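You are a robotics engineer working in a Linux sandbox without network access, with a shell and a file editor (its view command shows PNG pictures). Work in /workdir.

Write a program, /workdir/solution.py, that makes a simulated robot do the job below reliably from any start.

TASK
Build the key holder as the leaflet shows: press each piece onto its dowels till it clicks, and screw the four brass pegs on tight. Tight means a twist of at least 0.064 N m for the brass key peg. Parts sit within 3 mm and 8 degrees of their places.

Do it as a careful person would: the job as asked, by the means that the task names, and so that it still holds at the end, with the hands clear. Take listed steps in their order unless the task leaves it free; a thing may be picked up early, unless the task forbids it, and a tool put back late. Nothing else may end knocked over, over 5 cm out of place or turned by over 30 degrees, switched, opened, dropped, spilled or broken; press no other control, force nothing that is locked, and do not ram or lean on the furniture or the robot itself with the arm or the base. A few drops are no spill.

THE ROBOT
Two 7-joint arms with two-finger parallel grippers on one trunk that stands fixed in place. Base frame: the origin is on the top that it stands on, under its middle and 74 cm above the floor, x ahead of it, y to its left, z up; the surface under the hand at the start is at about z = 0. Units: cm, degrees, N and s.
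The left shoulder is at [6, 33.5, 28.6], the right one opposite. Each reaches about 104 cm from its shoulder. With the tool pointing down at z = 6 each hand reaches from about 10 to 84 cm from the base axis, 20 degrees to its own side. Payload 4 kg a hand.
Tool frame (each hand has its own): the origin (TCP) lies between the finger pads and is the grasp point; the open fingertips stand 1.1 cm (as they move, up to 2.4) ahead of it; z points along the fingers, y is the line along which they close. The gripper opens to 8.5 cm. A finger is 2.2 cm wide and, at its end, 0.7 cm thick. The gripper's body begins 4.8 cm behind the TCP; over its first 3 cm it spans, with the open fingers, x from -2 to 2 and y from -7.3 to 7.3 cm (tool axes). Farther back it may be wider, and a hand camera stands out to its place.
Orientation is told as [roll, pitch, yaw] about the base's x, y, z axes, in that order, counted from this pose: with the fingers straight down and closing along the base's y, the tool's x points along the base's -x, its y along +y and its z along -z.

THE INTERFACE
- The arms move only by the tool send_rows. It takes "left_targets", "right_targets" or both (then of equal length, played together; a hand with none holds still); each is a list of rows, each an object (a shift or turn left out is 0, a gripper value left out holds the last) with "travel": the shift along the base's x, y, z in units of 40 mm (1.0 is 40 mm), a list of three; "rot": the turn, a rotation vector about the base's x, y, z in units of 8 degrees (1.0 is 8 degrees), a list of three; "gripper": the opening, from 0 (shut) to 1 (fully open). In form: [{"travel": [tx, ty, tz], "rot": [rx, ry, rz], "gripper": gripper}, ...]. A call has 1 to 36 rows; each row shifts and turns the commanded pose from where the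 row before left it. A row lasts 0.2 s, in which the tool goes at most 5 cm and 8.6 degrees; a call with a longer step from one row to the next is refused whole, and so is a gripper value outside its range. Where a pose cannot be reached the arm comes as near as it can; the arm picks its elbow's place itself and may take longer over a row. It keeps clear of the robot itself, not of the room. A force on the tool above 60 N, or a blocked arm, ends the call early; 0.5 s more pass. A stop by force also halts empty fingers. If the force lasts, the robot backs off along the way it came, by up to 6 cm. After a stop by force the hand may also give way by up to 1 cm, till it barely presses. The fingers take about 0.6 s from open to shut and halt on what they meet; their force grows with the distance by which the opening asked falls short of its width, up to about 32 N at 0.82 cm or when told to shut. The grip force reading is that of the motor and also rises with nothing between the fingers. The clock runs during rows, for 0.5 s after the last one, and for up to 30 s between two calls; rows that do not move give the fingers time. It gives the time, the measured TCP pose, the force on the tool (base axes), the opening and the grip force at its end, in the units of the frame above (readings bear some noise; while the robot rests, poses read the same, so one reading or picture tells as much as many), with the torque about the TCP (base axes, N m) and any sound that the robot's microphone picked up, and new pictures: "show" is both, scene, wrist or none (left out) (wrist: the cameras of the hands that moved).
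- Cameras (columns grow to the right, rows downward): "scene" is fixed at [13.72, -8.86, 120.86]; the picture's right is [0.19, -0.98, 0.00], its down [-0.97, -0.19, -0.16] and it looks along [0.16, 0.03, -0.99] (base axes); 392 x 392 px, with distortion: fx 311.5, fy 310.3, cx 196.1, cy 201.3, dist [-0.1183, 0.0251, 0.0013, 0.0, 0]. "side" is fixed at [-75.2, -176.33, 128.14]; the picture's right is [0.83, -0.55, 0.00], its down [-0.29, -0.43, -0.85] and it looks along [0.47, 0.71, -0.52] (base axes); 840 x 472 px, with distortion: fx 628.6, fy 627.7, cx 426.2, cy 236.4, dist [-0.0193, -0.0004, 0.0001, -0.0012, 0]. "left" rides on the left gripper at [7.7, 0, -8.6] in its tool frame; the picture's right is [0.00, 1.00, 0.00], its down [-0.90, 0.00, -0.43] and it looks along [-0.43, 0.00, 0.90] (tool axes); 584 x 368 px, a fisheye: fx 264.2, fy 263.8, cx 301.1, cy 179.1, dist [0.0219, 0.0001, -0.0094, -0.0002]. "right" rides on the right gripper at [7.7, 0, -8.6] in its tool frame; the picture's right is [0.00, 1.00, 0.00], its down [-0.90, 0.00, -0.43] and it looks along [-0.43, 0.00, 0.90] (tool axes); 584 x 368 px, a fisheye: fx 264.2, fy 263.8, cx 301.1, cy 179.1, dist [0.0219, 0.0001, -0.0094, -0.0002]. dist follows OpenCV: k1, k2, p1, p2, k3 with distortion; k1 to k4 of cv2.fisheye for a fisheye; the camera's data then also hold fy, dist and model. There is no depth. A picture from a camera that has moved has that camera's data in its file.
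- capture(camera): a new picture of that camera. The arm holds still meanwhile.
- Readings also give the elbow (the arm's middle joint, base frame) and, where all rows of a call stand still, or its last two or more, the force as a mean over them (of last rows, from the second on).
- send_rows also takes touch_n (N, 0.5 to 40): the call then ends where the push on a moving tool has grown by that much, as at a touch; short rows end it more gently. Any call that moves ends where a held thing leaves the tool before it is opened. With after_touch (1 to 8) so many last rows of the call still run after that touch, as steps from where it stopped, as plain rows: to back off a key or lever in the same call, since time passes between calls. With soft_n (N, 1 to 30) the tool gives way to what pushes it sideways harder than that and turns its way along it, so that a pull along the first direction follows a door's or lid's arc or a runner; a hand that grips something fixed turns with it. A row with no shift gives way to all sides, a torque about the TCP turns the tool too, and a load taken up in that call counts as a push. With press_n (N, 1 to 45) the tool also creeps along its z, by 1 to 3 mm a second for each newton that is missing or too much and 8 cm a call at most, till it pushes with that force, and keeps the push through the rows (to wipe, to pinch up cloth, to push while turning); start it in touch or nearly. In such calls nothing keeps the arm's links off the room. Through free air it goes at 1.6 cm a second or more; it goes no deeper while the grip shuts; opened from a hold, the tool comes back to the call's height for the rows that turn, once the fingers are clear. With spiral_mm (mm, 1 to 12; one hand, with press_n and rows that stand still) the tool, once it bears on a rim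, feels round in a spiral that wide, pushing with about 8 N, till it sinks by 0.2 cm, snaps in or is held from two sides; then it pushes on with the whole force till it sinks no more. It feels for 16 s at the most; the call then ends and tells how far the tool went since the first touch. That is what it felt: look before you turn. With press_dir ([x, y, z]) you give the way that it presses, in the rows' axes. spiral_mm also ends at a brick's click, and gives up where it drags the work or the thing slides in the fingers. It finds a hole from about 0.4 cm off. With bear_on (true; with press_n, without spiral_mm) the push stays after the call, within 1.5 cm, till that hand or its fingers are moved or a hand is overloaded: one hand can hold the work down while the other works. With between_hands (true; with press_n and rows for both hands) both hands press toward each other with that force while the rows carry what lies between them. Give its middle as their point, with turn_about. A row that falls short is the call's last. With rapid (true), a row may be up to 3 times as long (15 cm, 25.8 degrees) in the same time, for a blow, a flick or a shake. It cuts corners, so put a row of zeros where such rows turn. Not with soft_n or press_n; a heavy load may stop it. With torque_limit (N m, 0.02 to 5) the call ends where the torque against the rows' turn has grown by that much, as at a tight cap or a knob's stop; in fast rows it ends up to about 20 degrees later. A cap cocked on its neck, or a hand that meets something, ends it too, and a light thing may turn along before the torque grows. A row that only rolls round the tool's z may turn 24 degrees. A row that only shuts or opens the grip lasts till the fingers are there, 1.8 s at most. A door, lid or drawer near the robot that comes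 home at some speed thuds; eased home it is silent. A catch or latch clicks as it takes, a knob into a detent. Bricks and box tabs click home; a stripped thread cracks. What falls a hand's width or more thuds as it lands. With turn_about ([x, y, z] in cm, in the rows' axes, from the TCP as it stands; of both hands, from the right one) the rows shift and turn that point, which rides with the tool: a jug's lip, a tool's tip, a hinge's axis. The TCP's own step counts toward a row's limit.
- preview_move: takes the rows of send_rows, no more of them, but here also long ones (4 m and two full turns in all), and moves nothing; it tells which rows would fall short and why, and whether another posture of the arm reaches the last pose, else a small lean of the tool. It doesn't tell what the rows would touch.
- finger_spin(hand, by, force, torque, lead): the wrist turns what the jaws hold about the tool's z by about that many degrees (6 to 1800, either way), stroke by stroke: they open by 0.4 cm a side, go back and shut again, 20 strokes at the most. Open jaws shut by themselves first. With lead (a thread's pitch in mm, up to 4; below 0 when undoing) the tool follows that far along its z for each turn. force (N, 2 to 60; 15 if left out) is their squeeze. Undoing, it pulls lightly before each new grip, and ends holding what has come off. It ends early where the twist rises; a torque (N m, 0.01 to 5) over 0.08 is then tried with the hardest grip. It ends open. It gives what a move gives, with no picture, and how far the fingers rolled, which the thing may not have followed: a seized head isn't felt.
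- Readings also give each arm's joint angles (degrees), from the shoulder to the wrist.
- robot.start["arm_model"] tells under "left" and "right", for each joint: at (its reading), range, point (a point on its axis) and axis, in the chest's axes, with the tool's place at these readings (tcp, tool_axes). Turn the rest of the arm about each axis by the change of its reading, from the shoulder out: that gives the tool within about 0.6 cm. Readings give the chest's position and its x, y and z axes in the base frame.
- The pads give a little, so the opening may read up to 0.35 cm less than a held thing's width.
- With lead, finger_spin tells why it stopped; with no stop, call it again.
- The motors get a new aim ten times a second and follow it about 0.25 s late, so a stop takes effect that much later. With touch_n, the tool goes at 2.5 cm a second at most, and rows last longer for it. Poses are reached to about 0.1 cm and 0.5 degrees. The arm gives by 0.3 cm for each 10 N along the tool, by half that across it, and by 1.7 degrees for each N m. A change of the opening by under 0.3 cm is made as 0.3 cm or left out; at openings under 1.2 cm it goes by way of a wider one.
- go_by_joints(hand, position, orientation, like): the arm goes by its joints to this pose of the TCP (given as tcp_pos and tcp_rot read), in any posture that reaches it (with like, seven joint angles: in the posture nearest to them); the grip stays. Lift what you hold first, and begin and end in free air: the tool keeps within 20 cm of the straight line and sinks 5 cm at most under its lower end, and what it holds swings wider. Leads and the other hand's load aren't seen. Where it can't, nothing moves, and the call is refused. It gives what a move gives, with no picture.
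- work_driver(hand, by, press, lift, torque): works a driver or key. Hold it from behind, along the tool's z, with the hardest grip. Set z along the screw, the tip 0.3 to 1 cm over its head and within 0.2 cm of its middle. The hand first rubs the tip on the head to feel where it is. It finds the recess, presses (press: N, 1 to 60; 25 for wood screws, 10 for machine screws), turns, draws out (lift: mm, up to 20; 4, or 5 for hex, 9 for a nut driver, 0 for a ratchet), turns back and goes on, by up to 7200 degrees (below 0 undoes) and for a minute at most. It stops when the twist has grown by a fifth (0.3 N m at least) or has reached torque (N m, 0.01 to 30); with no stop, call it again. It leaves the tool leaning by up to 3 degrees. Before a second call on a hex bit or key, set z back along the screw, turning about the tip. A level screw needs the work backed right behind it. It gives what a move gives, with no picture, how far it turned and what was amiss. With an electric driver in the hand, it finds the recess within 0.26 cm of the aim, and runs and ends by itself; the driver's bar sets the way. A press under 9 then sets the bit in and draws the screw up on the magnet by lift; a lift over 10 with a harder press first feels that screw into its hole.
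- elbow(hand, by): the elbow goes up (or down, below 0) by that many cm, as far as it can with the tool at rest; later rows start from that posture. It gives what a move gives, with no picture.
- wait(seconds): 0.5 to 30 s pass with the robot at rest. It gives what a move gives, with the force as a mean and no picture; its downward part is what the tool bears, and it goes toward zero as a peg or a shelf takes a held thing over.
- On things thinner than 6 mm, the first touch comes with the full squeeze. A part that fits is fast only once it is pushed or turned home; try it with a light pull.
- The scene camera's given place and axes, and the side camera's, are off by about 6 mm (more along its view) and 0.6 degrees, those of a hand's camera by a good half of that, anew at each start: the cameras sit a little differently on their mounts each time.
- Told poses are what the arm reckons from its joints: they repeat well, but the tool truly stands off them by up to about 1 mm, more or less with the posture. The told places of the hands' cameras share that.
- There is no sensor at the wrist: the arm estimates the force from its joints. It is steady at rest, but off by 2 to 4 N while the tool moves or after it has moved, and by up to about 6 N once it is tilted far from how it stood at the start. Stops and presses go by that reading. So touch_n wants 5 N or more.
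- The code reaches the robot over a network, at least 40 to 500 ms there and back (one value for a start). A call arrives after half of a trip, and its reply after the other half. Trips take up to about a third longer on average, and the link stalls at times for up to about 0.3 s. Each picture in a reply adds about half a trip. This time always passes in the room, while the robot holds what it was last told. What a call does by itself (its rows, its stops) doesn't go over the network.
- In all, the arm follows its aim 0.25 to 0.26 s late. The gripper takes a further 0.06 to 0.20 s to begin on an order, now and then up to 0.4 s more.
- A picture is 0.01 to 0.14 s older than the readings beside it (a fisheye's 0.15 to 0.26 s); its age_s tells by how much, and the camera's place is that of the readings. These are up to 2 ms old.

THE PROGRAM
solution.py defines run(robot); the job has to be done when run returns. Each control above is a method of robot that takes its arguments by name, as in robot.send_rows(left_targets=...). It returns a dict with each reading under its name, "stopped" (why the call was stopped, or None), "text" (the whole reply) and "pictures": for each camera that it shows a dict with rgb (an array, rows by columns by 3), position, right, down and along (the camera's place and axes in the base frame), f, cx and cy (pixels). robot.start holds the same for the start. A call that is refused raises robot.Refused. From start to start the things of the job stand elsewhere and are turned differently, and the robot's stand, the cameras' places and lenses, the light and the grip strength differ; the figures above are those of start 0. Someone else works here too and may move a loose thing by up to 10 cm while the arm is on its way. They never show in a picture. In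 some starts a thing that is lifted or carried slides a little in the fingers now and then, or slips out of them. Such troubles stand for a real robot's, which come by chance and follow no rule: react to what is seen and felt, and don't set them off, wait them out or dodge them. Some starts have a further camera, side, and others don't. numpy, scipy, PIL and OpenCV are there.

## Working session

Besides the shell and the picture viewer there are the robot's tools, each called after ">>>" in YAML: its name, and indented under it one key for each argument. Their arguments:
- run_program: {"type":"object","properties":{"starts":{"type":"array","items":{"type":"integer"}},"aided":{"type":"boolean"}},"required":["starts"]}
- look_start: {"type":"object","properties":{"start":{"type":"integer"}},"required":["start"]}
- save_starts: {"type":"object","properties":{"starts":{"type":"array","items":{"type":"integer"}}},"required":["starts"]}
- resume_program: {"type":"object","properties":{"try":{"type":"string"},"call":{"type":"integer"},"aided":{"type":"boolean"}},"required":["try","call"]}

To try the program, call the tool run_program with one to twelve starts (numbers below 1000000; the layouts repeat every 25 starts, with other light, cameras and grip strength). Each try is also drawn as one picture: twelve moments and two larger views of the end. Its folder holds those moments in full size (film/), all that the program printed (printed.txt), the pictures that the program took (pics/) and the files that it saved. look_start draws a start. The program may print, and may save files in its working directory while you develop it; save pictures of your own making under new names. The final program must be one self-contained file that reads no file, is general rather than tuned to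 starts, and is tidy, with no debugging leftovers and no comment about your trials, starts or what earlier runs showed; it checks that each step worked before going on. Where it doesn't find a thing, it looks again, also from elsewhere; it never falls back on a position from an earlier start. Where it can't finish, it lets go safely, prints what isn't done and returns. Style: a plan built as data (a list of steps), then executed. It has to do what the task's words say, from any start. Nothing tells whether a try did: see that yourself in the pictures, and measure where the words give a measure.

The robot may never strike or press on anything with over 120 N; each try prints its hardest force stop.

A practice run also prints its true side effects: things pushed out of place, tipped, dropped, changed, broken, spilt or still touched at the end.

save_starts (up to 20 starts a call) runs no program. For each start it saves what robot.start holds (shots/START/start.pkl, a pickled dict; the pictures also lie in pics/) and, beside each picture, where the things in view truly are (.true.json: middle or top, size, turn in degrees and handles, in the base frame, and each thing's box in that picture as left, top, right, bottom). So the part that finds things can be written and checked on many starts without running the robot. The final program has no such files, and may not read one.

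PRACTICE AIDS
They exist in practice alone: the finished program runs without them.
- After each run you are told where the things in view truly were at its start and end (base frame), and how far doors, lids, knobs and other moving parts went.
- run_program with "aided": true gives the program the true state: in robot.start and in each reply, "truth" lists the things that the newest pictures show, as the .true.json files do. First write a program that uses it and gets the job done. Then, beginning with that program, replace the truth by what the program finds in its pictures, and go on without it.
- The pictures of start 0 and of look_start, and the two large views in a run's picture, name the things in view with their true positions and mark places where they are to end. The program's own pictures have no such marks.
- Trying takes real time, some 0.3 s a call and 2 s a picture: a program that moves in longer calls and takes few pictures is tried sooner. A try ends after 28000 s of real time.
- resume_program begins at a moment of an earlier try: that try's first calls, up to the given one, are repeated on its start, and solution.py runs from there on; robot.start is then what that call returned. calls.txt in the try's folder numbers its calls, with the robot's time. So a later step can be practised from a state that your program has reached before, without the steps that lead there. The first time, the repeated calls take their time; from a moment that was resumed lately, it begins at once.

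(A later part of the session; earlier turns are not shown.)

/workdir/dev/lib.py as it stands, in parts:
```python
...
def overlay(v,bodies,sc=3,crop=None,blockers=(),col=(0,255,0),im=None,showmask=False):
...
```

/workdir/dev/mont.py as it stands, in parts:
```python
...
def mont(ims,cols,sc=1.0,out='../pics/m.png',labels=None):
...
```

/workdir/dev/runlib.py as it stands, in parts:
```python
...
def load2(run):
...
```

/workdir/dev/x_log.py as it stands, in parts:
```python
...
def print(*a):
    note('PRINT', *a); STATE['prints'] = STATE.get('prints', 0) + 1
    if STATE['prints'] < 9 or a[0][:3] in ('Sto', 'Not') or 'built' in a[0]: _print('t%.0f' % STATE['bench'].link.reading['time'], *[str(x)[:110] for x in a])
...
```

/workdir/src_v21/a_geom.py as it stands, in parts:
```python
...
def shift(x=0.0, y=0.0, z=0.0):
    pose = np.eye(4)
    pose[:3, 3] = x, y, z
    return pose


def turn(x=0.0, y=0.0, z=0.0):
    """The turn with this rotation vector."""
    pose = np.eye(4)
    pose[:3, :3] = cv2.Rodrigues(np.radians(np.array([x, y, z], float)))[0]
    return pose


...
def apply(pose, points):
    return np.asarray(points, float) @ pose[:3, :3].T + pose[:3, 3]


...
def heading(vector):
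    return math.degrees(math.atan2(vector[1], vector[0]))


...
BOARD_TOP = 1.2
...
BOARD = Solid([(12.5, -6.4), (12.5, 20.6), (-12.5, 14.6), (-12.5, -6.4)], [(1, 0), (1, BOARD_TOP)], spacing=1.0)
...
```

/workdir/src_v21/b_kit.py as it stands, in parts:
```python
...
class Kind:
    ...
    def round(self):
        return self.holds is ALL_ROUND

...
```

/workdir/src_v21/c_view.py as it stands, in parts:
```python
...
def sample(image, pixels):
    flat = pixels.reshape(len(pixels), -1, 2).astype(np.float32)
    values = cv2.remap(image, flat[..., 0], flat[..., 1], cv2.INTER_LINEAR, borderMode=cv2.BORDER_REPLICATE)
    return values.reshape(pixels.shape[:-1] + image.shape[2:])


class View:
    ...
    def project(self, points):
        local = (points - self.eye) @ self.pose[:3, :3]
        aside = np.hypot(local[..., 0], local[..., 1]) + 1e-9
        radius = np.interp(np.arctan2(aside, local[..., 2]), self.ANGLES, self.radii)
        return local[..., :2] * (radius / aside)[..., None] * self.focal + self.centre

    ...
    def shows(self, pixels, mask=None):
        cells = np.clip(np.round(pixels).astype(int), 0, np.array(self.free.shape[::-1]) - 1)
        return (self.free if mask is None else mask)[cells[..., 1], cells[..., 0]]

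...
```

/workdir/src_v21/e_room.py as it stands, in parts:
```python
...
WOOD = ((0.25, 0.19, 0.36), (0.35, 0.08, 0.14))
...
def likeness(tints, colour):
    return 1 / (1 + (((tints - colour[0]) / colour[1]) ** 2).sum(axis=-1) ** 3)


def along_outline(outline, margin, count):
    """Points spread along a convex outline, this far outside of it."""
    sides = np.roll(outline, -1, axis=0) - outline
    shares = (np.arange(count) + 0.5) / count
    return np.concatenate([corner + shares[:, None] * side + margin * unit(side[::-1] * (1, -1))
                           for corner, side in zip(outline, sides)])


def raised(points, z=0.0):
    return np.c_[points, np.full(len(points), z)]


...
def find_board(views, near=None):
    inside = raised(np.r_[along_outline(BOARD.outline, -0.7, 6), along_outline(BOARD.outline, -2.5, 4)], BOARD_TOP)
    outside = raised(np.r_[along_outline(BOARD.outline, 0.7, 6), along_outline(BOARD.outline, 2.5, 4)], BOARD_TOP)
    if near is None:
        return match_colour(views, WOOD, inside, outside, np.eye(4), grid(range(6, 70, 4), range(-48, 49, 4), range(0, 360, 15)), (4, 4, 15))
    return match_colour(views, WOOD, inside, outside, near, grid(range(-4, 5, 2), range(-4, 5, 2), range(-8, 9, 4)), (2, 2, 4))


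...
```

>>> run_program:
  starts: [1000,1008,50,51,52,53,54,55,56,57,70,72]

```text
start 1000: the program ran to its end; ended at 1849 s after 859 calls; force stops 0; side effects: none; picture: runs/037_start1000/film.png
truly, at the start (base frame, cm): miniature ledge middle [34.5, 15.8, 1.6], turned 18.0 degrees; miniature roof middle [35.5, -24.0, 2.0], turned -14.0 degrees; miniature shelf middle [56.2, 27.1, 0.7], turned 70.0 degrees; miniature stove middle [42.2, 26.1, 1.1], turned -71.0 degrees; miniature pot middle [16.2, 46.9, 1.0], turned 63.0 degrees; miniature mortar middle [19.3, 39.7, 1.1], turned 178.0 degrees; miniature pestle middle [25.0, 26.9, 0.9], turned -87.0 degrees; miniature door middle [46.0, 41.2, 0.8], turned 64.0 degrees; miniature window middle [29.5, -60.2, 0.8], turned -172.0 degrees; miniature water jar middle [59.4, -36.6, 1.0], turned 161.0 degrees; miniature cheese middle [17.6, -38.4, 0.9], turned 162.0 degrees; miniature sieve middle [46.3, -36.6, 0.8], turned -116.0 degrees; brass key peg middle [36.7, -39.7, 1.0], turned 125.0 degrees; brass key peg middle [45.0, -50.5, 1.0], turned 40.0 degrees; brass key peg middle [23.8, -33.5, 1.0], turned -179.0 degrees; brass key peg middle [31.4, -46.4, 1.0], turned -170.0 degrees
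truly, at the end (base frame, cm): miniature ledge middle [25.5, -4.0, 2.8], turned -90.0 degrees; miniature roof middle [42.3, -4.0, 3.2], turned 90.0 degrees; miniature shelf middle [34.7, 3.2, 2.5], turned -90.0 degrees; miniature stove middle [28.2, 3.8, 2.3], turned -90.0 degrees; miniature pot middle [31.5, 3.8, 2.2], turned -90.0 degrees; miniature mortar middle [28.5, -4.2, 2.3], turned -90.0 degrees; miniature pestle middle [33.7, -4.2, 2.1], turned -90.0 degrees; miniature door middle [30.5, -12.4, 2.0], turned 90.0 degrees; miniature window middle [39.1, -12.4, 2.0], turned -90.0 degrees; miniature water jar middle [37.4, 0.8, 2.2], turned -90.0 degrees; miniature cheese middle [36.8, 5.8, 2.1], turned -178.0 degrees; miniature sieve middle [39.3, -5.4, 2.0], turned -90.0 degrees; brass key peg middle [21.3, -0.9, 2.9], turned -136.0 degrees; brass key peg middle [21.3, -12.9, 2.9], turned -113.0 degrees; brass key peg middle [21.3, 5.1, 2.9], turned -120.0 degrees; brass key peg middle [21.3, -6.9, 2.9], turned -136.0 degrees
t154 Trying again, as the window does not sit in the fingers as it was taken.
t187 Trying again, as the window does not sit in the fingers as it was taken.
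t217 Trying again, as the window slipped out of the fingers.
t1373 Trying again, as the mortar slipped out of the fingers.
t1403 Trying again, as the mortar slipped out of the fingers.
t1578 Trying again, as the ledge does not sit in the fingers as it was taken.
t1848 The key holder is built.
clicks 12

start 1008: the program ran to its end; ended at 1690 s after 735 calls; force stops 0; side effects: none; picture: runs/037_start1008/film.png
truly, at the start (base frame, cm): miniature ledge middle [24.9, 14.0, 0.7], turned 170.0 degrees; miniature roof middle [35.5, -29.0, 2.0], turned -13.0 degrees; miniature shelf middle [56.1, 39.1, 0.7], turned 168.0 degrees; miniature stove middle [43.1, 10.7, 1.1], turned 14.0 degrees; miniature pot middle [18.8, 33.4, 1.0], turned -122.0 degrees; miniature mortar middle [28.7, 27.3, 1.1], turned -63.0 degrees; miniature pestle middle [31.5, 42.8, 0.9], turned -81.0 degrees; miniature door middle [43.5, 26.7, 0.8], turned -2.0 degrees; miniature window middle [60.9, -43.8, 0.8], turned -12.0 degrees; miniature water jar middle [46.6, -42.9, 1.0], turned 136.0 degrees; miniature cheese middle [56.8, -38.2, 0.9], turned -87.0 degrees; miniature sieve middle [40.5, -56.0, 0.8], turned 37.0 degrees; brass key peg middle [38.2, -39.2, 1.0], turned 95.0 degrees; brass key peg middle [13.4, -48.1, 1.0], turned -101.0 degrees; brass key peg middle [21.8, -44.4, 1.0], turned 104.0 degrees; brass key peg middle [13.9, -54.4, 1.0], turned -48.0 degrees
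truly, at the end (base frame, cm): miniature ledge middle [25.6, -9.0, 2.8], turned 90.0 degrees; miniature roof middle [42.4, -9.0, 3.2], turned 90.0 degrees; miniature shelf middle [34.8, -1.8, 2.5], turned -90.0 degrees; miniature stove middle [28.3, -1.2, 2.3], turned -90.0 degrees; miniature pot middle [31.6, -1.2, 2.2], turned -90.0 degrees; miniature mortar middle [28.6, -9.2, 2.3], turned -90.0 degrees; miniature pestle middle [33.8, -9.2, 2.1], turned -90.0 degrees; miniature door middle [30.5, -17.4, 2.0], turned 90.0 degrees; miniature window middle [39.1, -17.4, 2.0], turned 90.0 degrees; miniature water jar middle [37.5, -4.2, 2.2], turned -89.0 degrees; miniature cheese middle [36.9, 0.8, 2.1], turned -78.0 degrees; miniature sieve middle [39.4, -10.4, 2.0], turned 89.0 degrees; brass key peg middle [21.4, 0.0, 2.9], turned -121.0 degrees; brass key peg middle [21.4, -12.0, 2.9], turned -99.0 degrees; brass key peg middle [21.4, -6.0, 2.9], turned -123.0 degrees; brass key peg middle [21.3, -18.0, 2.9], turned -96.0 degrees
t109 Looking from elsewhere: the right hand finds no free way.
t1260 Trying again, as the mortar does not sit in the fingers as it was taken.
t1690 The key holder is built.
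clicks 12

start 50: the program ran to its end; ended at 1708 s after 725 calls; force stops 0; side effects: none; picture: runs/037_start50/film.png
truly, at the start (base frame, cm): miniature ledge middle [34.5, 15.8, 1.6], turned 18.0 degrees; miniature roof middle [35.5, -24.0, 2.0], turned -14.0 degrees; miniature shelf middle [56.2, 27.1, 0.7], turned 70.0 degrees; miniature stove middle [42.2, 26.1, 1.1], turned -71.0 degrees; miniature pot middle [16.2, 46.9, 1.0], turned 63.0 degrees; miniature mortar middle [19.3, 39.7, 1.1], turned 178.0 degrees; miniature pestle middle [25.0, 26.9, 0.9], turned -87.0 degrees; miniature door middle [46.0, 41.2, 0.8], turned 64.0 degrees; miniature window middle [29.5, -60.2, 0.8], turned -172.0 degrees; miniature water jar middle [59.4, -36.6, 1.0], turned 161.0 degrees; miniature cheese middle [17.6, -38.4, 0.9], turned 162.0 degrees; miniature sieve middle [46.3, -36.6, 0.8], turned -116.0 degrees; brass key peg middle [36.7, -39.7, 1.0], turned 125.0 degrees; brass key peg middle [45.0, -50.5, 1.0], turned 40.0 degrees; brass key peg middle [23.8, -33.5, 1.0], turned -179.0 degrees; brass key peg middle [31.4, -46.4, 1.0], turned -170.0 degrees
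truly, at the end (base frame, cm): miniature ledge middle [25.5, -4.0, 2.8], turned 90.0 degrees; miniature roof middle [42.3, -4.0, 3.2], turned 90.0 degrees; miniature shelf middle [34.8, 3.2, 2.5], turned -90.0 degrees; miniature stove middle [28.3, 3.8, 2.3], turned -90.0 degrees; miniature pot middle [31.6, 3.8, 2.2], turned -90.0 degrees; miniature mortar middle [28.5, -4.2, 2.3], turned -90.0 degrees; miniature pestle middle [33.7, -4.2, 2.1], turned -90.0 degrees; miniature door middle [30.5, -12.4, 2.0], turned 90.0 degrees; miniature window middle [39.1, -12.4, 2.0], turned -91.0 degrees; miniature water jar middle [37.5, 0.8, 2.2], turned -89.0 degrees; miniature cheese middle [36.9, 5.8, 2.1], turned -167.0 degrees; miniature sieve middle [39.3, -5.4, 2.0], turned -91.0 degrees; brass key peg middle [21.3, -1.0, 2.9], turned -146.0 degrees; brass key peg middle [21.3, -13.0, 2.9], turned -104.0 degrees; brass key peg middle [21.4, 5.0, 2.9], turned -114.0 degrees; brass key peg middle [21.3, -7.0, 2.9], turned -119.0 degrees
t1707 The key holder is built.
clicks 12

start 51: the program ran to its end; ended at 1492 s after 675 calls; force stops 0; side effects: none; picture: runs/037_start51/film.png
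truly, at the start (base frame, cm): miniature ledge middle [26.6, 17.9, 1.6], turned 2.0 degrees; miniature roof middle [35.5, -19.0, 2.0], turned -13.0 degrees; miniature shelf middle [26.6, 25.0, 0.7], turned -159.0 degrees; miniature stove middle [23.0, 37.6, 1.1], turned -55.0 degrees; miniature pot middle [15.2, 38.5, 1.0], turned -124.0 degrees; miniature mortar middle [61.2, 29.3, 1.1], turned 58.0 degrees; miniature pestle middle [46.4, 34.8, 0.9], turned -133.0 degrees; miniature door middle [39.3, 25.7, 0.8], turned -160.0 degrees; miniature window middle [25.5, -43.0, 0.8], turned -41.0 degrees; miniature water jar middle [29.7, -51.3, 1.0], turned -146.0 degrees; miniature cheese middle [43.2, -36.8, 0.9], turned 172.0 degrees; miniature sieve middle [62.9, -30.3, 0.8], turned -137.0 degrees; brass key peg middle [36.5, -35.8, 1.0], turned -157.0 degrees; brass key peg middle [14.0, -18.4, 1.0], turned -93.0 degrees; brass key peg middle [44.8, -46.4, 1.0], turned 15.0 degrees; brass key peg middle [34.5, -41.1, 1.0], turned 83.0 degrees
truly, at the end (base frame, cm): miniature ledge middle [25.5, 1.0, 2.8], turned -90.0 degrees; miniature roof middle [42.3, 1.0, 3.2], turned 90.0 degrees; miniature shelf middle [34.8, 8.2, 2.5], turned 90.0 degrees; miniature stove middle [28.3, 8.8, 2.3], turned -91.0 degrees; miniature pot middle [31.6, 8.8, 2.2], turned -90.0 degrees; miniature mortar middle [28.5, 0.8, 2.3], turned -90.0 degrees; miniature pestle middle [33.7, 0.8, 2.1], turned -90.0 degrees; miniature door middle [30.5, -7.4, 2.0], turned 90.0 degrees; miniature window middle [39.1, -7.4, 2.0], turned 90.0 degrees; miniature water jar middle [37.5, 5.8, 2.2], turned -89.0 degrees; miniature cheese middle [36.9, 10.8, 2.1], turned 174.0 degrees; miniature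 sieve middle [39.3, -0.4, 2.0], turned 0.0 degrees; brass key peg middle [21.3, 4.0, 2.9], turned -99.0 degrees; brass key peg middle [21.4, 10.0, 2.9], turned -100.0 degrees; brass key peg middle [21.3, -8.0, 2.9], turned -139.0 degrees; brass key peg middle [21.3, -2.0, 2.9], turned -115.0 degrees
t1492 The key holder is built.
clicks 12

start 52: the program ran to its end; ended at 1780 s after 763 calls; force stops 0; side effects: none; picture: runs/037_start52/film.png
truly, at the start (base frame, cm): miniature ledge middle [45.4, 21.8, 1.6], turned -31.0 degrees; miniature roof middle [35.5, -19.0, 2.0], turned -14.0 degrees; miniature shelf middle [21.8, 38.6, 0.7], turned 121.0 degrees; miniature stove middle [36.5, 51.1, 1.1], turned 33.0 degrees; miniature pot middle [30.9, 38.7, 1.0], turned 16.0 degrees; miniature mortar middle [62.4, 37.5, 1.1], turned -68.0 degrees; miniature pestle middle [22.0, 17.6, 0.9], turned -129.0 degrees; miniature door middle [66.4, 24.9, 0.8], turned 97.0 degrees; miniature window middle [35.2, -37.2, 0.8], turned -61.0 degrees; miniature water jar middle [26.3, -38.0, 1.0], turned -109.0 degrees; miniature cheese middle [44.6, -39.5, 0.9], turned 8.0 degrees; miniature sieve middle [27.8, -50.3, 0.8], turned -141.0 degrees; brass key peg middle [15.3, -34.2, 1.0], turned -140.0 degrees; brass key peg middle [47.4, -29.1, 1.0], turned -170.0 degrees; brass key peg middle [24.6, -29.2, 1.0], turned -176.0 degrees; brass key peg middle [32.4, -29.9, 1.0], turned -153.0 degrees
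truly, at the end (base frame, cm): miniature ledge middle [25.5, 1.0, 2.8], turned -90.0 degrees; miniature roof middle [42.3, 0.9, 3.2], turned 90.0 degrees; miniature shelf middle [34.8, 8.2, 2.5], turned 90.0 degrees; miniature stove middle [28.3, 8.8, 2.3], turned -90.0 degrees; miniature pot middle [31.6, 8.8, 2.2], turned -90.0 degrees; miniature mortar middle [28.5, 0.8, 2.3], turned -90.0 degrees; miniature pestle middle [33.7, 0.8, 2.1], turned -90.0 degrees; miniature door middle [30.5, -7.4, 2.0], turned 90.0 degrees; miniature window middle [39.1, -7.5, 2.0], turned -90.0 degrees; miniature water jar middle [37.5, 5.7, 2.2], turned -90.0 degrees; miniature cheese middle [36.9, 10.7, 2.1], turned 13.0 degrees; miniature sieve middle [39.3, -0.5, 2.0], turned -90.0 degrees; brass key peg middle [21.3, -2.0, 2.9], turned -143.0 degrees; brass key peg middle [21.3, -8.0, 2.9], turned -140.0 degrees; brass key peg middle [21.4, 10.0, 2.9], turned -102.0 degrees; brass key peg middle [21.4, 4.0, 2.9], turned -119.0 degrees
t1780 The key holder is built.
clicks 12

start 53: the program ran to its end; ended at 15 s after 14 calls; force stops 0; side effects: none; picture: runs/037_start53/film.png
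truly, at the start (base frame, cm): miniature ledge middle [41.2, 27.5, 1.6], turned -1.0 degrees; miniature roof middle [35.5, -14.0, 2.0], turned -14.0 degrees; miniature shelf middle [19.3, 31.7, 0.7], turned -10.0 degrees; miniature stove middle [17.3, 53.1, 1.1], turned 150.0 degrees; miniature pot middle [28.7, 36.6, 1.0], turned -146.0 degrees; miniature mortar middle [52.2, 45.0, 1.1], turned 83.0 degrees; miniature pestle middle [39.1, 46.4, 0.9], turned 97.0 degrees; miniature door middle [18.3, 42.7, 0.8], turned 17.0 degrees; miniature window middle [30.3, -25.9, 0.8], turned 129.0 degrees; miniature water jar middle [53.6, -42.1, 1.0], turned -126.0 degrees; miniature cheese middle [11.4, -25.2, 0.9], turned 156.0 degrees; miniature sieve middle [14.2, -33.3, 0.8], turned 162.0 degrees; brass key peg middle [43.9, -29.2, 1.0], turned 160.0 degrees; brass key peg middle [28.1, -35.3, 1.0], turned -143.0 degrees; brass key peg middle [35.9, -33.4, 1.0], turned -147.0 degrees; brass key peg middle [47.6, -39.5, 1.0], turned 22.0 degrees
truly, at the end (base frame, cm): miniature ledge middle [41.2, 27.5, 1.6], turned -1.0 degrees; miniature roof middle [35.5, -14.0, 2.0], turned -14.0 degrees; miniature shelf middle [19.3, 31.7, 0.7], turned -10.0 degrees; miniature stove middle [17.3, 53.1, 1.1], turned 150.0 degrees; miniature pot middle [28.7, 36.6, 1.0], turned -146.0 degrees; miniature mortar middle [52.2, 45.0, 1.1], turned 83.0 degrees; miniature pestle middle [39.1, 46.4, 0.9], turned 97.0 degrees; miniature door middle [18.3, 42.7, 0.8], turned 17.0 degrees; miniature window middle [30.3, -25.9, 0.8], turned 129.0 degrees; miniature water jar middle [53.6, -42.1, 1.0], turned -126.0 degrees; miniature cheese middle [11.4, -25.2, 0.9], turned 156.0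 degrees; miniature sieve middle [14.2, -33.3, 0.8], turned 162.0 degrees; brass key peg middle [43.9, -29.2, 1.0], turned 160.0 degrees; brass key peg middle [28.1, -35.3, 1.0], turned -143.0 degrees; brass key peg middle [35.9, -33.4, 1.0], turned -147.0 degrees; brass key peg middle [47.6, -39.5, 1.0], turned 22.0 degrees
t13 Stopping, as the board is not to be seen.
t13 Not done: window (page 2), door (page 2), brass peg (page 2), brass peg (page 2), brass peg (page 2), brass pe
clicks 0

start 54: the program ran to its end; ended at 1507 s after 696 calls; force stops 0; side effects: none; picture: runs/037_start54/film.png
truly, at the start (base frame, cm): miniature ledge middle [37.0, 25.0, 1.6], turned -17.0 degrees; miniature roof middle [35.5, -14.0, 2.0], turned -13.0 degrees; miniature shelf middle [21.5, 35.7, 0.7], turned -12.0 degrees; miniature stove middle [21.2, 48.9, 1.1], turned 8.0 degrees; miniature pot middle [43.7, 37.0, 1.0], turned -140.0 degrees; miniature mortar middle [57.9, 33.4, 1.1], turned -161.0 degrees; miniature pestle middle [57.1, 40.8, 0.9], turned -92.0 degrees; miniature door middle [36.4, 45.6, 0.8], turned 149.0 degrees; miniature window middle [23.5, -34.4, 0.8], turned -47.0 degrees; miniature water jar middle [19.9, -26.0, 1.0], turned -30.0 degrees; miniature cheese middle [46.5, -39.7, 0.9], turned 118.0 degrees; miniature sieve middle [40.9, -37.6, 0.8], turned 2.0 degrees; brass key peg middle [21.6, -47.4, 1.0], turned -39.0 degrees; brass key peg middle [33.8, -44.0, 1.0], turned -127.0 degrees; brass key peg middle [27.6, -24.6, 1.0], turned -90.0 degrees; brass key peg middle [51.0, -44.0, 1.0], turned 1.0 degrees
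truly, at the end (base frame, cm): miniature ledge middle [25.5, 6.0, 2.8], turned -90.0 degrees; miniature roof middle [42.3, 6.0, 3.2], turned 90.0 degrees; miniature shelf middle [34.7, 13.2, 2.5], turned -89.0 degrees; miniature stove middle [28.2, 13.8, 2.3], turned -90.0 degrees; miniature pot middle [31.5, 13.8, 2.2], turned -90.0 degrees; miniature mortar middle [28.5, 5.8, 2.3], turned -90.0 degrees; miniature pestle middle [33.7, 5.8, 2.1], turned -90.0 degrees; miniature door middle [30.5, -2.4, 2.0], turned 90.0 degrees; miniature window middle [39.1, -2.4, 2.0], turned 90.0 degrees; miniature water jar middle [37.4, 10.8, 2.2], turned -90.0 degrees; miniature cheese middle [36.8, 15.8, 2.1], turned 128.0 degrees; miniature sieve middle [39.3, 4.6, 2.0], turned 92.0 degrees; brass key peg middle [21.3, 3.0, 2.9], turned -144.0 degrees; brass key peg middle [21.3, 9.0, 2.9], turned -105.0 degrees; brass key peg middle [21.3, 15.0, 2.9], turned -103.0 degrees; brass key peg middle [21.4, -3.0, 2.9], turned -140.0 degrees
t41 Looking from elsewhere: the right hand finds no free way.
t1507 The key holder is built.
clicks 12

start 55: the program ran to its end; ended at 1634 s after 739 calls; force stops 0; side effects: none; picture: runs/037_start55/film.png
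truly, at the start (base frame, cm): miniature ledge middle [42.5, 40.4, 1.6], turned -4.0 degrees; miniature roof middle [35.5, 1.0, 2.0], turned -14.0 degrees; miniature shelf middle [12.7, 53.3, 0.7], turned 112.0 degrees; miniature stove middle [30.0, 50.4, 1.1], turned -112.0 degrees; miniature pot middle [37.4, 65.1, 1.0], turned 103.0 degrees; miniature mortar middle [50.4, 57.1, 1.1], turned -121.0 degrees; miniature pestle middle [20.1, 71.6, 0.9], turned 39.0 degrees; miniature door middle [39.6, 50.2, 0.8], turned -75.0 degrees; miniature window middle [14.6, -2.2, 0.8], turned 38.0 degrees; miniature water jar middle [25.2, -10.5, 1.0], turned 150.0 degrees; miniature cheese middle [52.9, -2.6, 0.9], turned 145.0 degrees; miniature sieve middle [44.5, -9.6, 0.8], turned -95.0 degrees; brass key peg middle [55.6, -16.0, 1.0], turned 107.0 degrees; brass key peg middle [33.9, -19.6, 1.0], turned 1.0 degrees; brass key peg middle [34.6, -28.2, 1.0], turned -7.0 degrees; brass key peg middle [42.3, -20.8, 1.0], turned 83.0 degrees
truly, at the end (base frame, cm): miniature ledge middle [25.5, 21.0, 2.8], turned -90.0 degrees; miniature roof middle [42.3, 21.0, 3.2], turned -90.0 degrees; miniature shelf middle [34.7, 28.2, 2.5], turned 90.0 degrees; miniature stove middle [28.2, 28.8, 2.3], turned -90.0 degrees; miniature pot middle [31.5, 28.8, 2.2], turned -89.0 degrees; miniature mortar middle [28.5, 20.8, 2.3], turned -90.0 degrees; miniature pestle middle [33.7, 20.8, 2.1], turned -90.0 degrees; miniature door middle [30.5, 12.6, 2.0], turned 90.0 degrees; miniature window middle [39.1, 12.6, 2.0], turned 90.0 degrees; miniature water jar middle [37.4, 25.8, 2.2], turned -89.0 degrees; miniature cheese middle [36.8, 30.8, 2.1], turned -168.0 degrees; miniature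 sieve middle [39.3, 19.6, 2.0], turned -89.0 degrees; brass key peg middle [21.3, 12.0, 2.9], turned -104.0 degrees; brass key peg middle [21.3, 30.0, 2.9], turned -66.0 degrees; brass key peg middle [21.3, 18.0, 2.9], turned -140.0 degrees; brass key peg middle [21.3, 24.0, 2.9], turned -99.0 degrees
t102 Looking from elsewhere: the left hand finds no free way.
t191 Trying again, as the fingers met something by the door.
t194 The door is not where it was.
t1527 Trying again, as the water jar does not sit in the fingers as it was taken.
t1634 The key holder is built.
clicks 12

start 56: the program ran to its end; ended at 1792 s after 764 calls; force stops 0; side effects: none; picture: runs/037_start56/film.png
truly, at the start (base frame, cm): miniature ledge middle [35.5, 24.1, 1.6], turned -3.0 degrees; miniature roof middle [35.5, -14.0, 2.0], turned -13.0 degrees; miniature shelf middle [51.7, 44.1, 0.7], turned 95.0 degrees; miniature stove middle [23.8, 35.9, 1.1], turned 112.0 degrees; miniature pot middle [41.0, 28.6, 1.0], turned 10.0 degrees; miniature mortar middle [24.2, 46.7, 1.1], turned 131.0 degrees; miniature pestle middle [49.9, 54.0, 0.9], turned 107.0 degrees; miniature door middle [37.4, 38.7, 0.8], turned 137.0 degrees; miniature window middle [29.2, -27.1, 0.8], turned -3.0 degrees; miniature water jar middle [27.6, -40.4, 1.0], turned 169.0 degrees; miniature cheese middle [21.4, -46.5, 0.9], turned -106.0 degrees; miniature sieve middle [40.3, -32.2, 0.8], turned 142.0 degrees; brass key peg middle [46.9, -28.1, 1.0], turned -33.0 degrees; brass key peg middle [58.6, -30.6, 1.0], turned -166.0 degrees; brass key peg middle [45.3, -38.7, 1.0], turned -156.0 degrees; brass key peg middle [14.8, -26.0, 1.0], turned 118.0 degrees
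truly, at the end (base frame, cm): miniature ledge middle [25.5, 6.0, 2.8], turned -90.0 degrees; miniature roof middle [42.3, 6.1, 3.2], turned 90.0 degrees; miniature shelf middle [34.7, 13.3, 2.5], turned -90.0 degrees; miniature stove middle [28.2, 13.8, 2.3], turned -90.0 degrees; miniature pot middle [31.5, 13.8, 2.2], turned -89.0 degrees; miniature mortar middle [28.5, 5.8, 2.3], turned -89.0 degrees; miniature pestle middle [33.7, 5.8, 2.1], turned 89.0 degrees; miniature door middle [30.5, -2.4, 2.0], turned 90.0 degrees; miniature window middle [39.1, -2.3, 2.0], turned 90.0 degrees; miniature water jar middle [37.4, 10.9, 2.2], turned -89.0 degrees; miniature cheese middle [36.8, 15.9, 2.1], turned -64.0 degrees; miniature sieve middle [39.3, 4.7, 2.0], turned 180.0 degrees; brass key peg middle [21.3, 9.0, 2.9], turned -140.0 degrees; brass key peg middle [21.3, -3.0, 2.9], turned 133.0 degrees; brass key peg middle [21.3, 3.0, 2.9], turned -115.0 degrees; brass key peg middle [21.3, 15.0, 2.9], turned 176.0 degrees
t111 Looking from elsewhere: the left hand finds no free way.
t266 The brass peg is not where it was.
t300 The brass peg is not where it was.
t930 The brass peg is not where it was.
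t1792 The key holder is built.
clicks 12

start 57: the program ran to its end; ended at 1942 s after 761 calls; force stops 0; side effects: none; picture: runs/037_start57/film.png
truly, at the start (base frame, cm): miniature ledge middle [28.3, 42.2, 0.7], turned -3.0 degrees; miniature roof middle [35.5, 1.0, 2.0], turned -14.0 degrees; miniature shelf middle [16.7, 48.9, 0.7], turned 178.0 degrees; miniature stove middle [32.9, 66.9, 1.1], turned -64.0 degrees; miniature pot middle [46.1, 40.3, 1.0], turned 169.0 degrees; miniature mortar middle [58.8, 50.6, 1.1], turned -88.0 degrees; miniature pestle middle [13.4, 61.8, 0.9], turned -74.0 degrees; miniature door middle [47.2, 71.2, 0.8], turned -96.0 degrees; miniature window middle [13.2, -16.2, 0.8], turned -108.0 degrees; miniature water jar middle [32.1, -17.5, 1.0], turned 158.0 degrees; miniature cheese middle [37.4, -22.7, 0.9], turned -113.0 degrees; miniature sieve middle [53.5, -28.1, 0.8], turned -99.0 degrees; brass key peg middle [45.1, -21.5, 1.0], turned -39.0 degrees; brass key peg middle [49.7, -14.7, 1.0], turned 37.0 degrees; brass key peg middle [12.1, -1.7, 1.0], turned 38.0 degrees; brass key peg middle [37.7, -28.9, 1.0], turned 114.0 degrees
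truly, at the end (base frame, cm): miniature ledge middle [25.6, 21.0, 2.8], turned 90.0 degrees; miniature roof middle [42.4, 20.9, 3.2], turned -90.0 degrees; miniature shelf middle [34.8, 28.1, 2.5], turned 90.0 degrees; miniature stove middle [28.3, 28.8, 2.3], turned -90.0 degrees; miniature pot middle [31.6, 28.8, 2.2], turned -91.0 degrees; miniature mortar middle [28.6, 20.8, 2.3], turned -90.0 degrees; miniature pestle middle [33.8, 20.7, 2.1], turned -90.0 degrees; miniature door middle [30.5, 12.6, 2.0], turned -90.0 degrees; miniature window middle [39.1, 12.5, 2.0], turned -90.0 degrees; miniature water jar middle [37.5, 25.7, 2.2], turned -90.0 degrees; miniature cheese middle [36.9, 30.7, 2.1], turned -50.0 degrees; miniature sieve middle [39.3, 19.5, 2.0], turned -90.0 degrees; brass key peg middle [21.3, 18.0, 2.9], turned -131.0 degrees; brass key peg middle [21.4, 24.0, 2.9], turned -146.0 degrees; brass key peg middle [21.4, 30.0, 2.9], turned 161.0 degrees; brass key peg middle [21.3, 12.0, 2.9], turned -131.0 degrees
t88 Looking from elsewhere: the left hand finds no free way.
t1941 The key holder is built.
clicks 12

start 70: the program ran to its end; ended at 1635 s after 721 calls; force stops 0; side effects: none; picture: runs/037_start70/film.png
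truly, at the start (base frame, cm): miniature ledge middle [26.4, 24.1, 1.6], turned -5.0 degrees; miniature roof middle [35.5, -14.0, 2.0], turned -14.0 degrees; miniature shelf middle [51.9, 46.1, 0.7], turned 40.0 degrees; miniature stove middle [35.3, 36.6, 1.1], turned 37.0 degrees; miniature pot middle [25.2, 40.5, 1.0], turned 72.0 degrees; miniature mortar middle [25.6, 30.6, 1.1], turned -158.0 degrees; miniature pestle middle [39.3, 29.8, 0.9], turned 73.0 degrees; miniature door middle [39.0, 46.9, 0.8], turned 164.0 degrees; miniature window middle [58.7, -28.7, 0.8], turned 4.0 degrees; miniature water jar middle [45.9, -34.6, 1.0], turned 175.0 degrees; miniature cheese middle [54.8, -22.9, 0.9], turned -172.0 degrees; miniature sieve middle [24.0, -46.2, 0.8], turned 128.0 degrees; brass key peg middle [29.6, -34.4, 1.0], turned 40.0 degrees; brass key peg middle [40.0, -30.5, 1.0], turned 61.0 degrees; brass key peg middle [40.0, -25.0, 1.0], turned 17.0 degrees; brass key peg middle [34.2, -27.3, 1.0], turned 23.0 degrees
truly, at the end (base frame, cm): miniature ledge middle [25.5, 6.0, 2.8], turned -90.0 degrees; miniature roof middle [42.3, 6.0, 3.2], turned 90.0 degrees; miniature shelf middle [34.8, 13.2, 2.5], turned -90.0 degrees; miniature stove middle [28.3, 13.8, 2.3], turned -90.0 degrees; miniature pot middle [31.6, 13.8, 2.2], turned -90.0 degrees; miniature mortar middle [28.5, 5.8, 2.3], turned -90.0 degrees; miniature pestle middle [33.7, 5.8, 2.1], turned 90.0 degrees; miniature door middle [30.5, -2.4, 2.0], turned 90.0 degrees; miniature window middle [39.1, -2.4, 2.0], turned 90.0 degrees; miniature water jar middle [37.5, 10.8, 2.2], turned -90.0 degrees; miniature cheese middle [36.9, 15.8, 2.1], turned 87.0 degrees; miniature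 sieve middle [39.3, 4.6, 2.0], turned -180.0 degrees; brass key peg middle [21.3, 3.0, 2.9], turned -78.0 degrees; brass key peg middle [21.3, -3.0, 2.9], turned -116.0 degrees; brass key peg middle [21.4, 9.0, 2.9], turned -154.0 degrees; brass key peg middle [21.4, 15.0, 2.9], turned -34.0 degrees
t69 Looking from elsewhere: the right hand finds no free way.
t244 The brass peg is not where it was.
t1634 The key holder is built.
clicks 12

start 72: the program ran to its end; ended at 1825 s after 817 calls; force stops 0; side effects: none; picture: runs/037_start72/film.png
truly, at the start (base frame, cm): miniature ledge middle [16.1, 13.5, 1.6], turned 0.0 degrees; miniature roof middle [25.5, -24.0, 2.0], turned -14.0 degrees; miniature shelf middle [21.7, 23.7, 0.7], turned -78.0 degrees; miniature stove middle [37.1, 15.2, 1.1], turned -123.0 degrees; miniature pot middle [42.9, 26.9, 1.0], turned -53.0 degrees; miniature mortar middle [39.3, 40.5, 1.1], turned -120.0 degrees; miniature pestle middle [26.9, 23.6, 0.9], turned 9.0 degrees; miniature door middle [6.8, 41.6, 0.8], turned 81.0 degrees; miniature window middle [34.5, -55.9, 0.8], turned 140.0 degrees; miniature water jar middle [46.4, -38.7, 1.0], turned -13.0 degrees; miniature cheese middle [31.9, -44.6, 0.9], turned 106.0 degrees; miniature sieve middle [31.4, -36.3, 0.8], turned 137.0 degrees; brass key peg middle [25.7, -43.3, 1.0], turned 96.0 degrees; brass key peg middle [15.3, -52.9, 1.0], turned -47.0 degrees; brass key peg middle [19.7, -42.5, 1.0], turned 165.0 degrees; brass key peg middle [24.0, -37.6, 1.0], turned -65.0 degrees
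truly, at the end (base frame, cm): miniature ledge middle [15.5, -4.1, 2.8], turned -90.0 degrees; miniature roof middle [32.3, -4.1, 3.2], turned -90.0 degrees; miniature shelf middle [24.7, 3.1, 2.5], turned -90.0 degrees; miniature stove middle [18.2, 3.7, 2.3], turned -90.0 degrees; miniature pot middle [21.5, 3.7, 2.2], turned -89.0 degrees; miniature mortar middle [18.5, -4.3, 2.3], turned -90.0 degrees; miniature pestle middle [23.7, -4.3, 2.1], turned -89.0 degrees; miniature door middle [20.5, -12.5, 2.0], turned 90.0 degrees; miniature window middle [29.1, -12.5, 2.0], turned -90.0 degrees; miniature water jar middle [27.4, 0.7, 2.2], turned -89.0 degrees; miniature cheese middle [26.8, 5.7, 2.1], turned 130.0 degrees; miniature sieve middle [29.3, -5.5, 2.0], turned 180.0 degrees; brass key peg middle [11.3, -7.1, 2.9], turned -70.0 degrees; brass key peg middle [11.3, -13.1, 2.9], turned -124.0 degrees; brass key peg middle [11.3, -1.1, 2.9], turned 29.0 degrees; brass key peg middle [11.3, 4.9, 2.9], turned 173.0 degrees
t536 Trying again, as the brass peg does not sit in the fingers as it was taken.
t542 Trying again, as the brass peg slipped out of the fingers.
t1051 Trying again, as the brass peg slipped out of the fingers.
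t1461 Trying again, as the roof slipped out of the fingers.
t1825 The key holder is built.
clicks 12
```

```bash
cd /workdir/dev; export OMP_NUM_THREADS=1 OPENBLAS_NUM_THREADS=1; cat ../runs/037_start53/notes.txt; cat > t96.py <<'E'
from runlib import *
b,L,view=load2('037_start53')
V=[view(i) for i in range(len(L))]
mont([overlay(v,[],sc=1) for v in V],3,0.8,labels=list(range(len(V))))
B=shift(25.5,11,0)@turn(z=-90)
inside = raised(np.r_[along_outline(BOARD.outline, -0.7, 6), along_outline(BOARD.outline, -2.5, 4)], BOARD_TOP)
for v in V:
    px=v.project(apply(B,inside)); ok=v.shows(px)
    if ok.any():
        t=sample(v.tints,px[ok][None])[0]; print(ok.sum(),np.percentile(t,[10,50,90],axis=0).T.round(2).tolist(),likeness(t,WOOD).mean())
for n in (3,6,9):
    P,c=find_board(V[:n]); print(n,P[:2,3],heading(P[:3,0]),c)
E
python t96.py
```

```text
  13 c13 p9 PRINT Stopping, as the board is not to be seen.
  13 c13 p9 PRINT Not done: window (page 2), door (page 2), brass peg (page 2), brass peg (page 2), brass peg (page 2), brass peg (page 2), sieve (page 3), pestle (page 3), pot (page 3), mortar (page 3), stove (page 3), roof (page 4), ledge (page 4), shelf (page 4), water jar (page 4), cheese (page 4).
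40 [[-0.89, -0.43, -0.21], [-0.07, 0.14, 0.2], [-0.06, 0.3, 0.41]] 0.0357165881391864
25 [[-0.81, 0.09, 0.3], [-0.02, 0.13, 0.27], [-0.02, 0.15, 0.34]] 0.36830842849441986
28 [[-0.57, -0.06, 0.18], [-0.02, 0.08, 0.29], [-0.01, 0.05, 0.4]] 0.3175233386229251
40 [[-0.9, -0.46, -0.25], [-0.08, 0.13, 0.2], [-0.06, 0.28, 0.4]] 0.02592332722822933
20 [[-0.76, 0.15, 0.34], [-0.01, 0.18, 0.29], [-0.01, 0.18, 0.38]] 0.4001167486953838
7 [[-1.09, 0.07, 0.11], [0.18, 0.2, 0.36], [0.22, 0.39, 0.48]] 0.5572466030617269
40 [[-0.46, -0.04, 0.19], [-0.0, 0.2, 0.27], [-0.01, 0.35, 0.44]] 0.36646594686904044
40 [[-0.47, -0.03, 0.18], [-0.0, 0.2, 0.27], [-0.01, 0.34, 0.45]] 0.359238961199363
3 [25.25  6.  ] -90.00000000000001 0.37760168745880945
6 [25.25  5.75] -90.00000000000001 0.3374991584350937
9 [25.5  5.5] -90.00000000000001 0.4126008443359751
```

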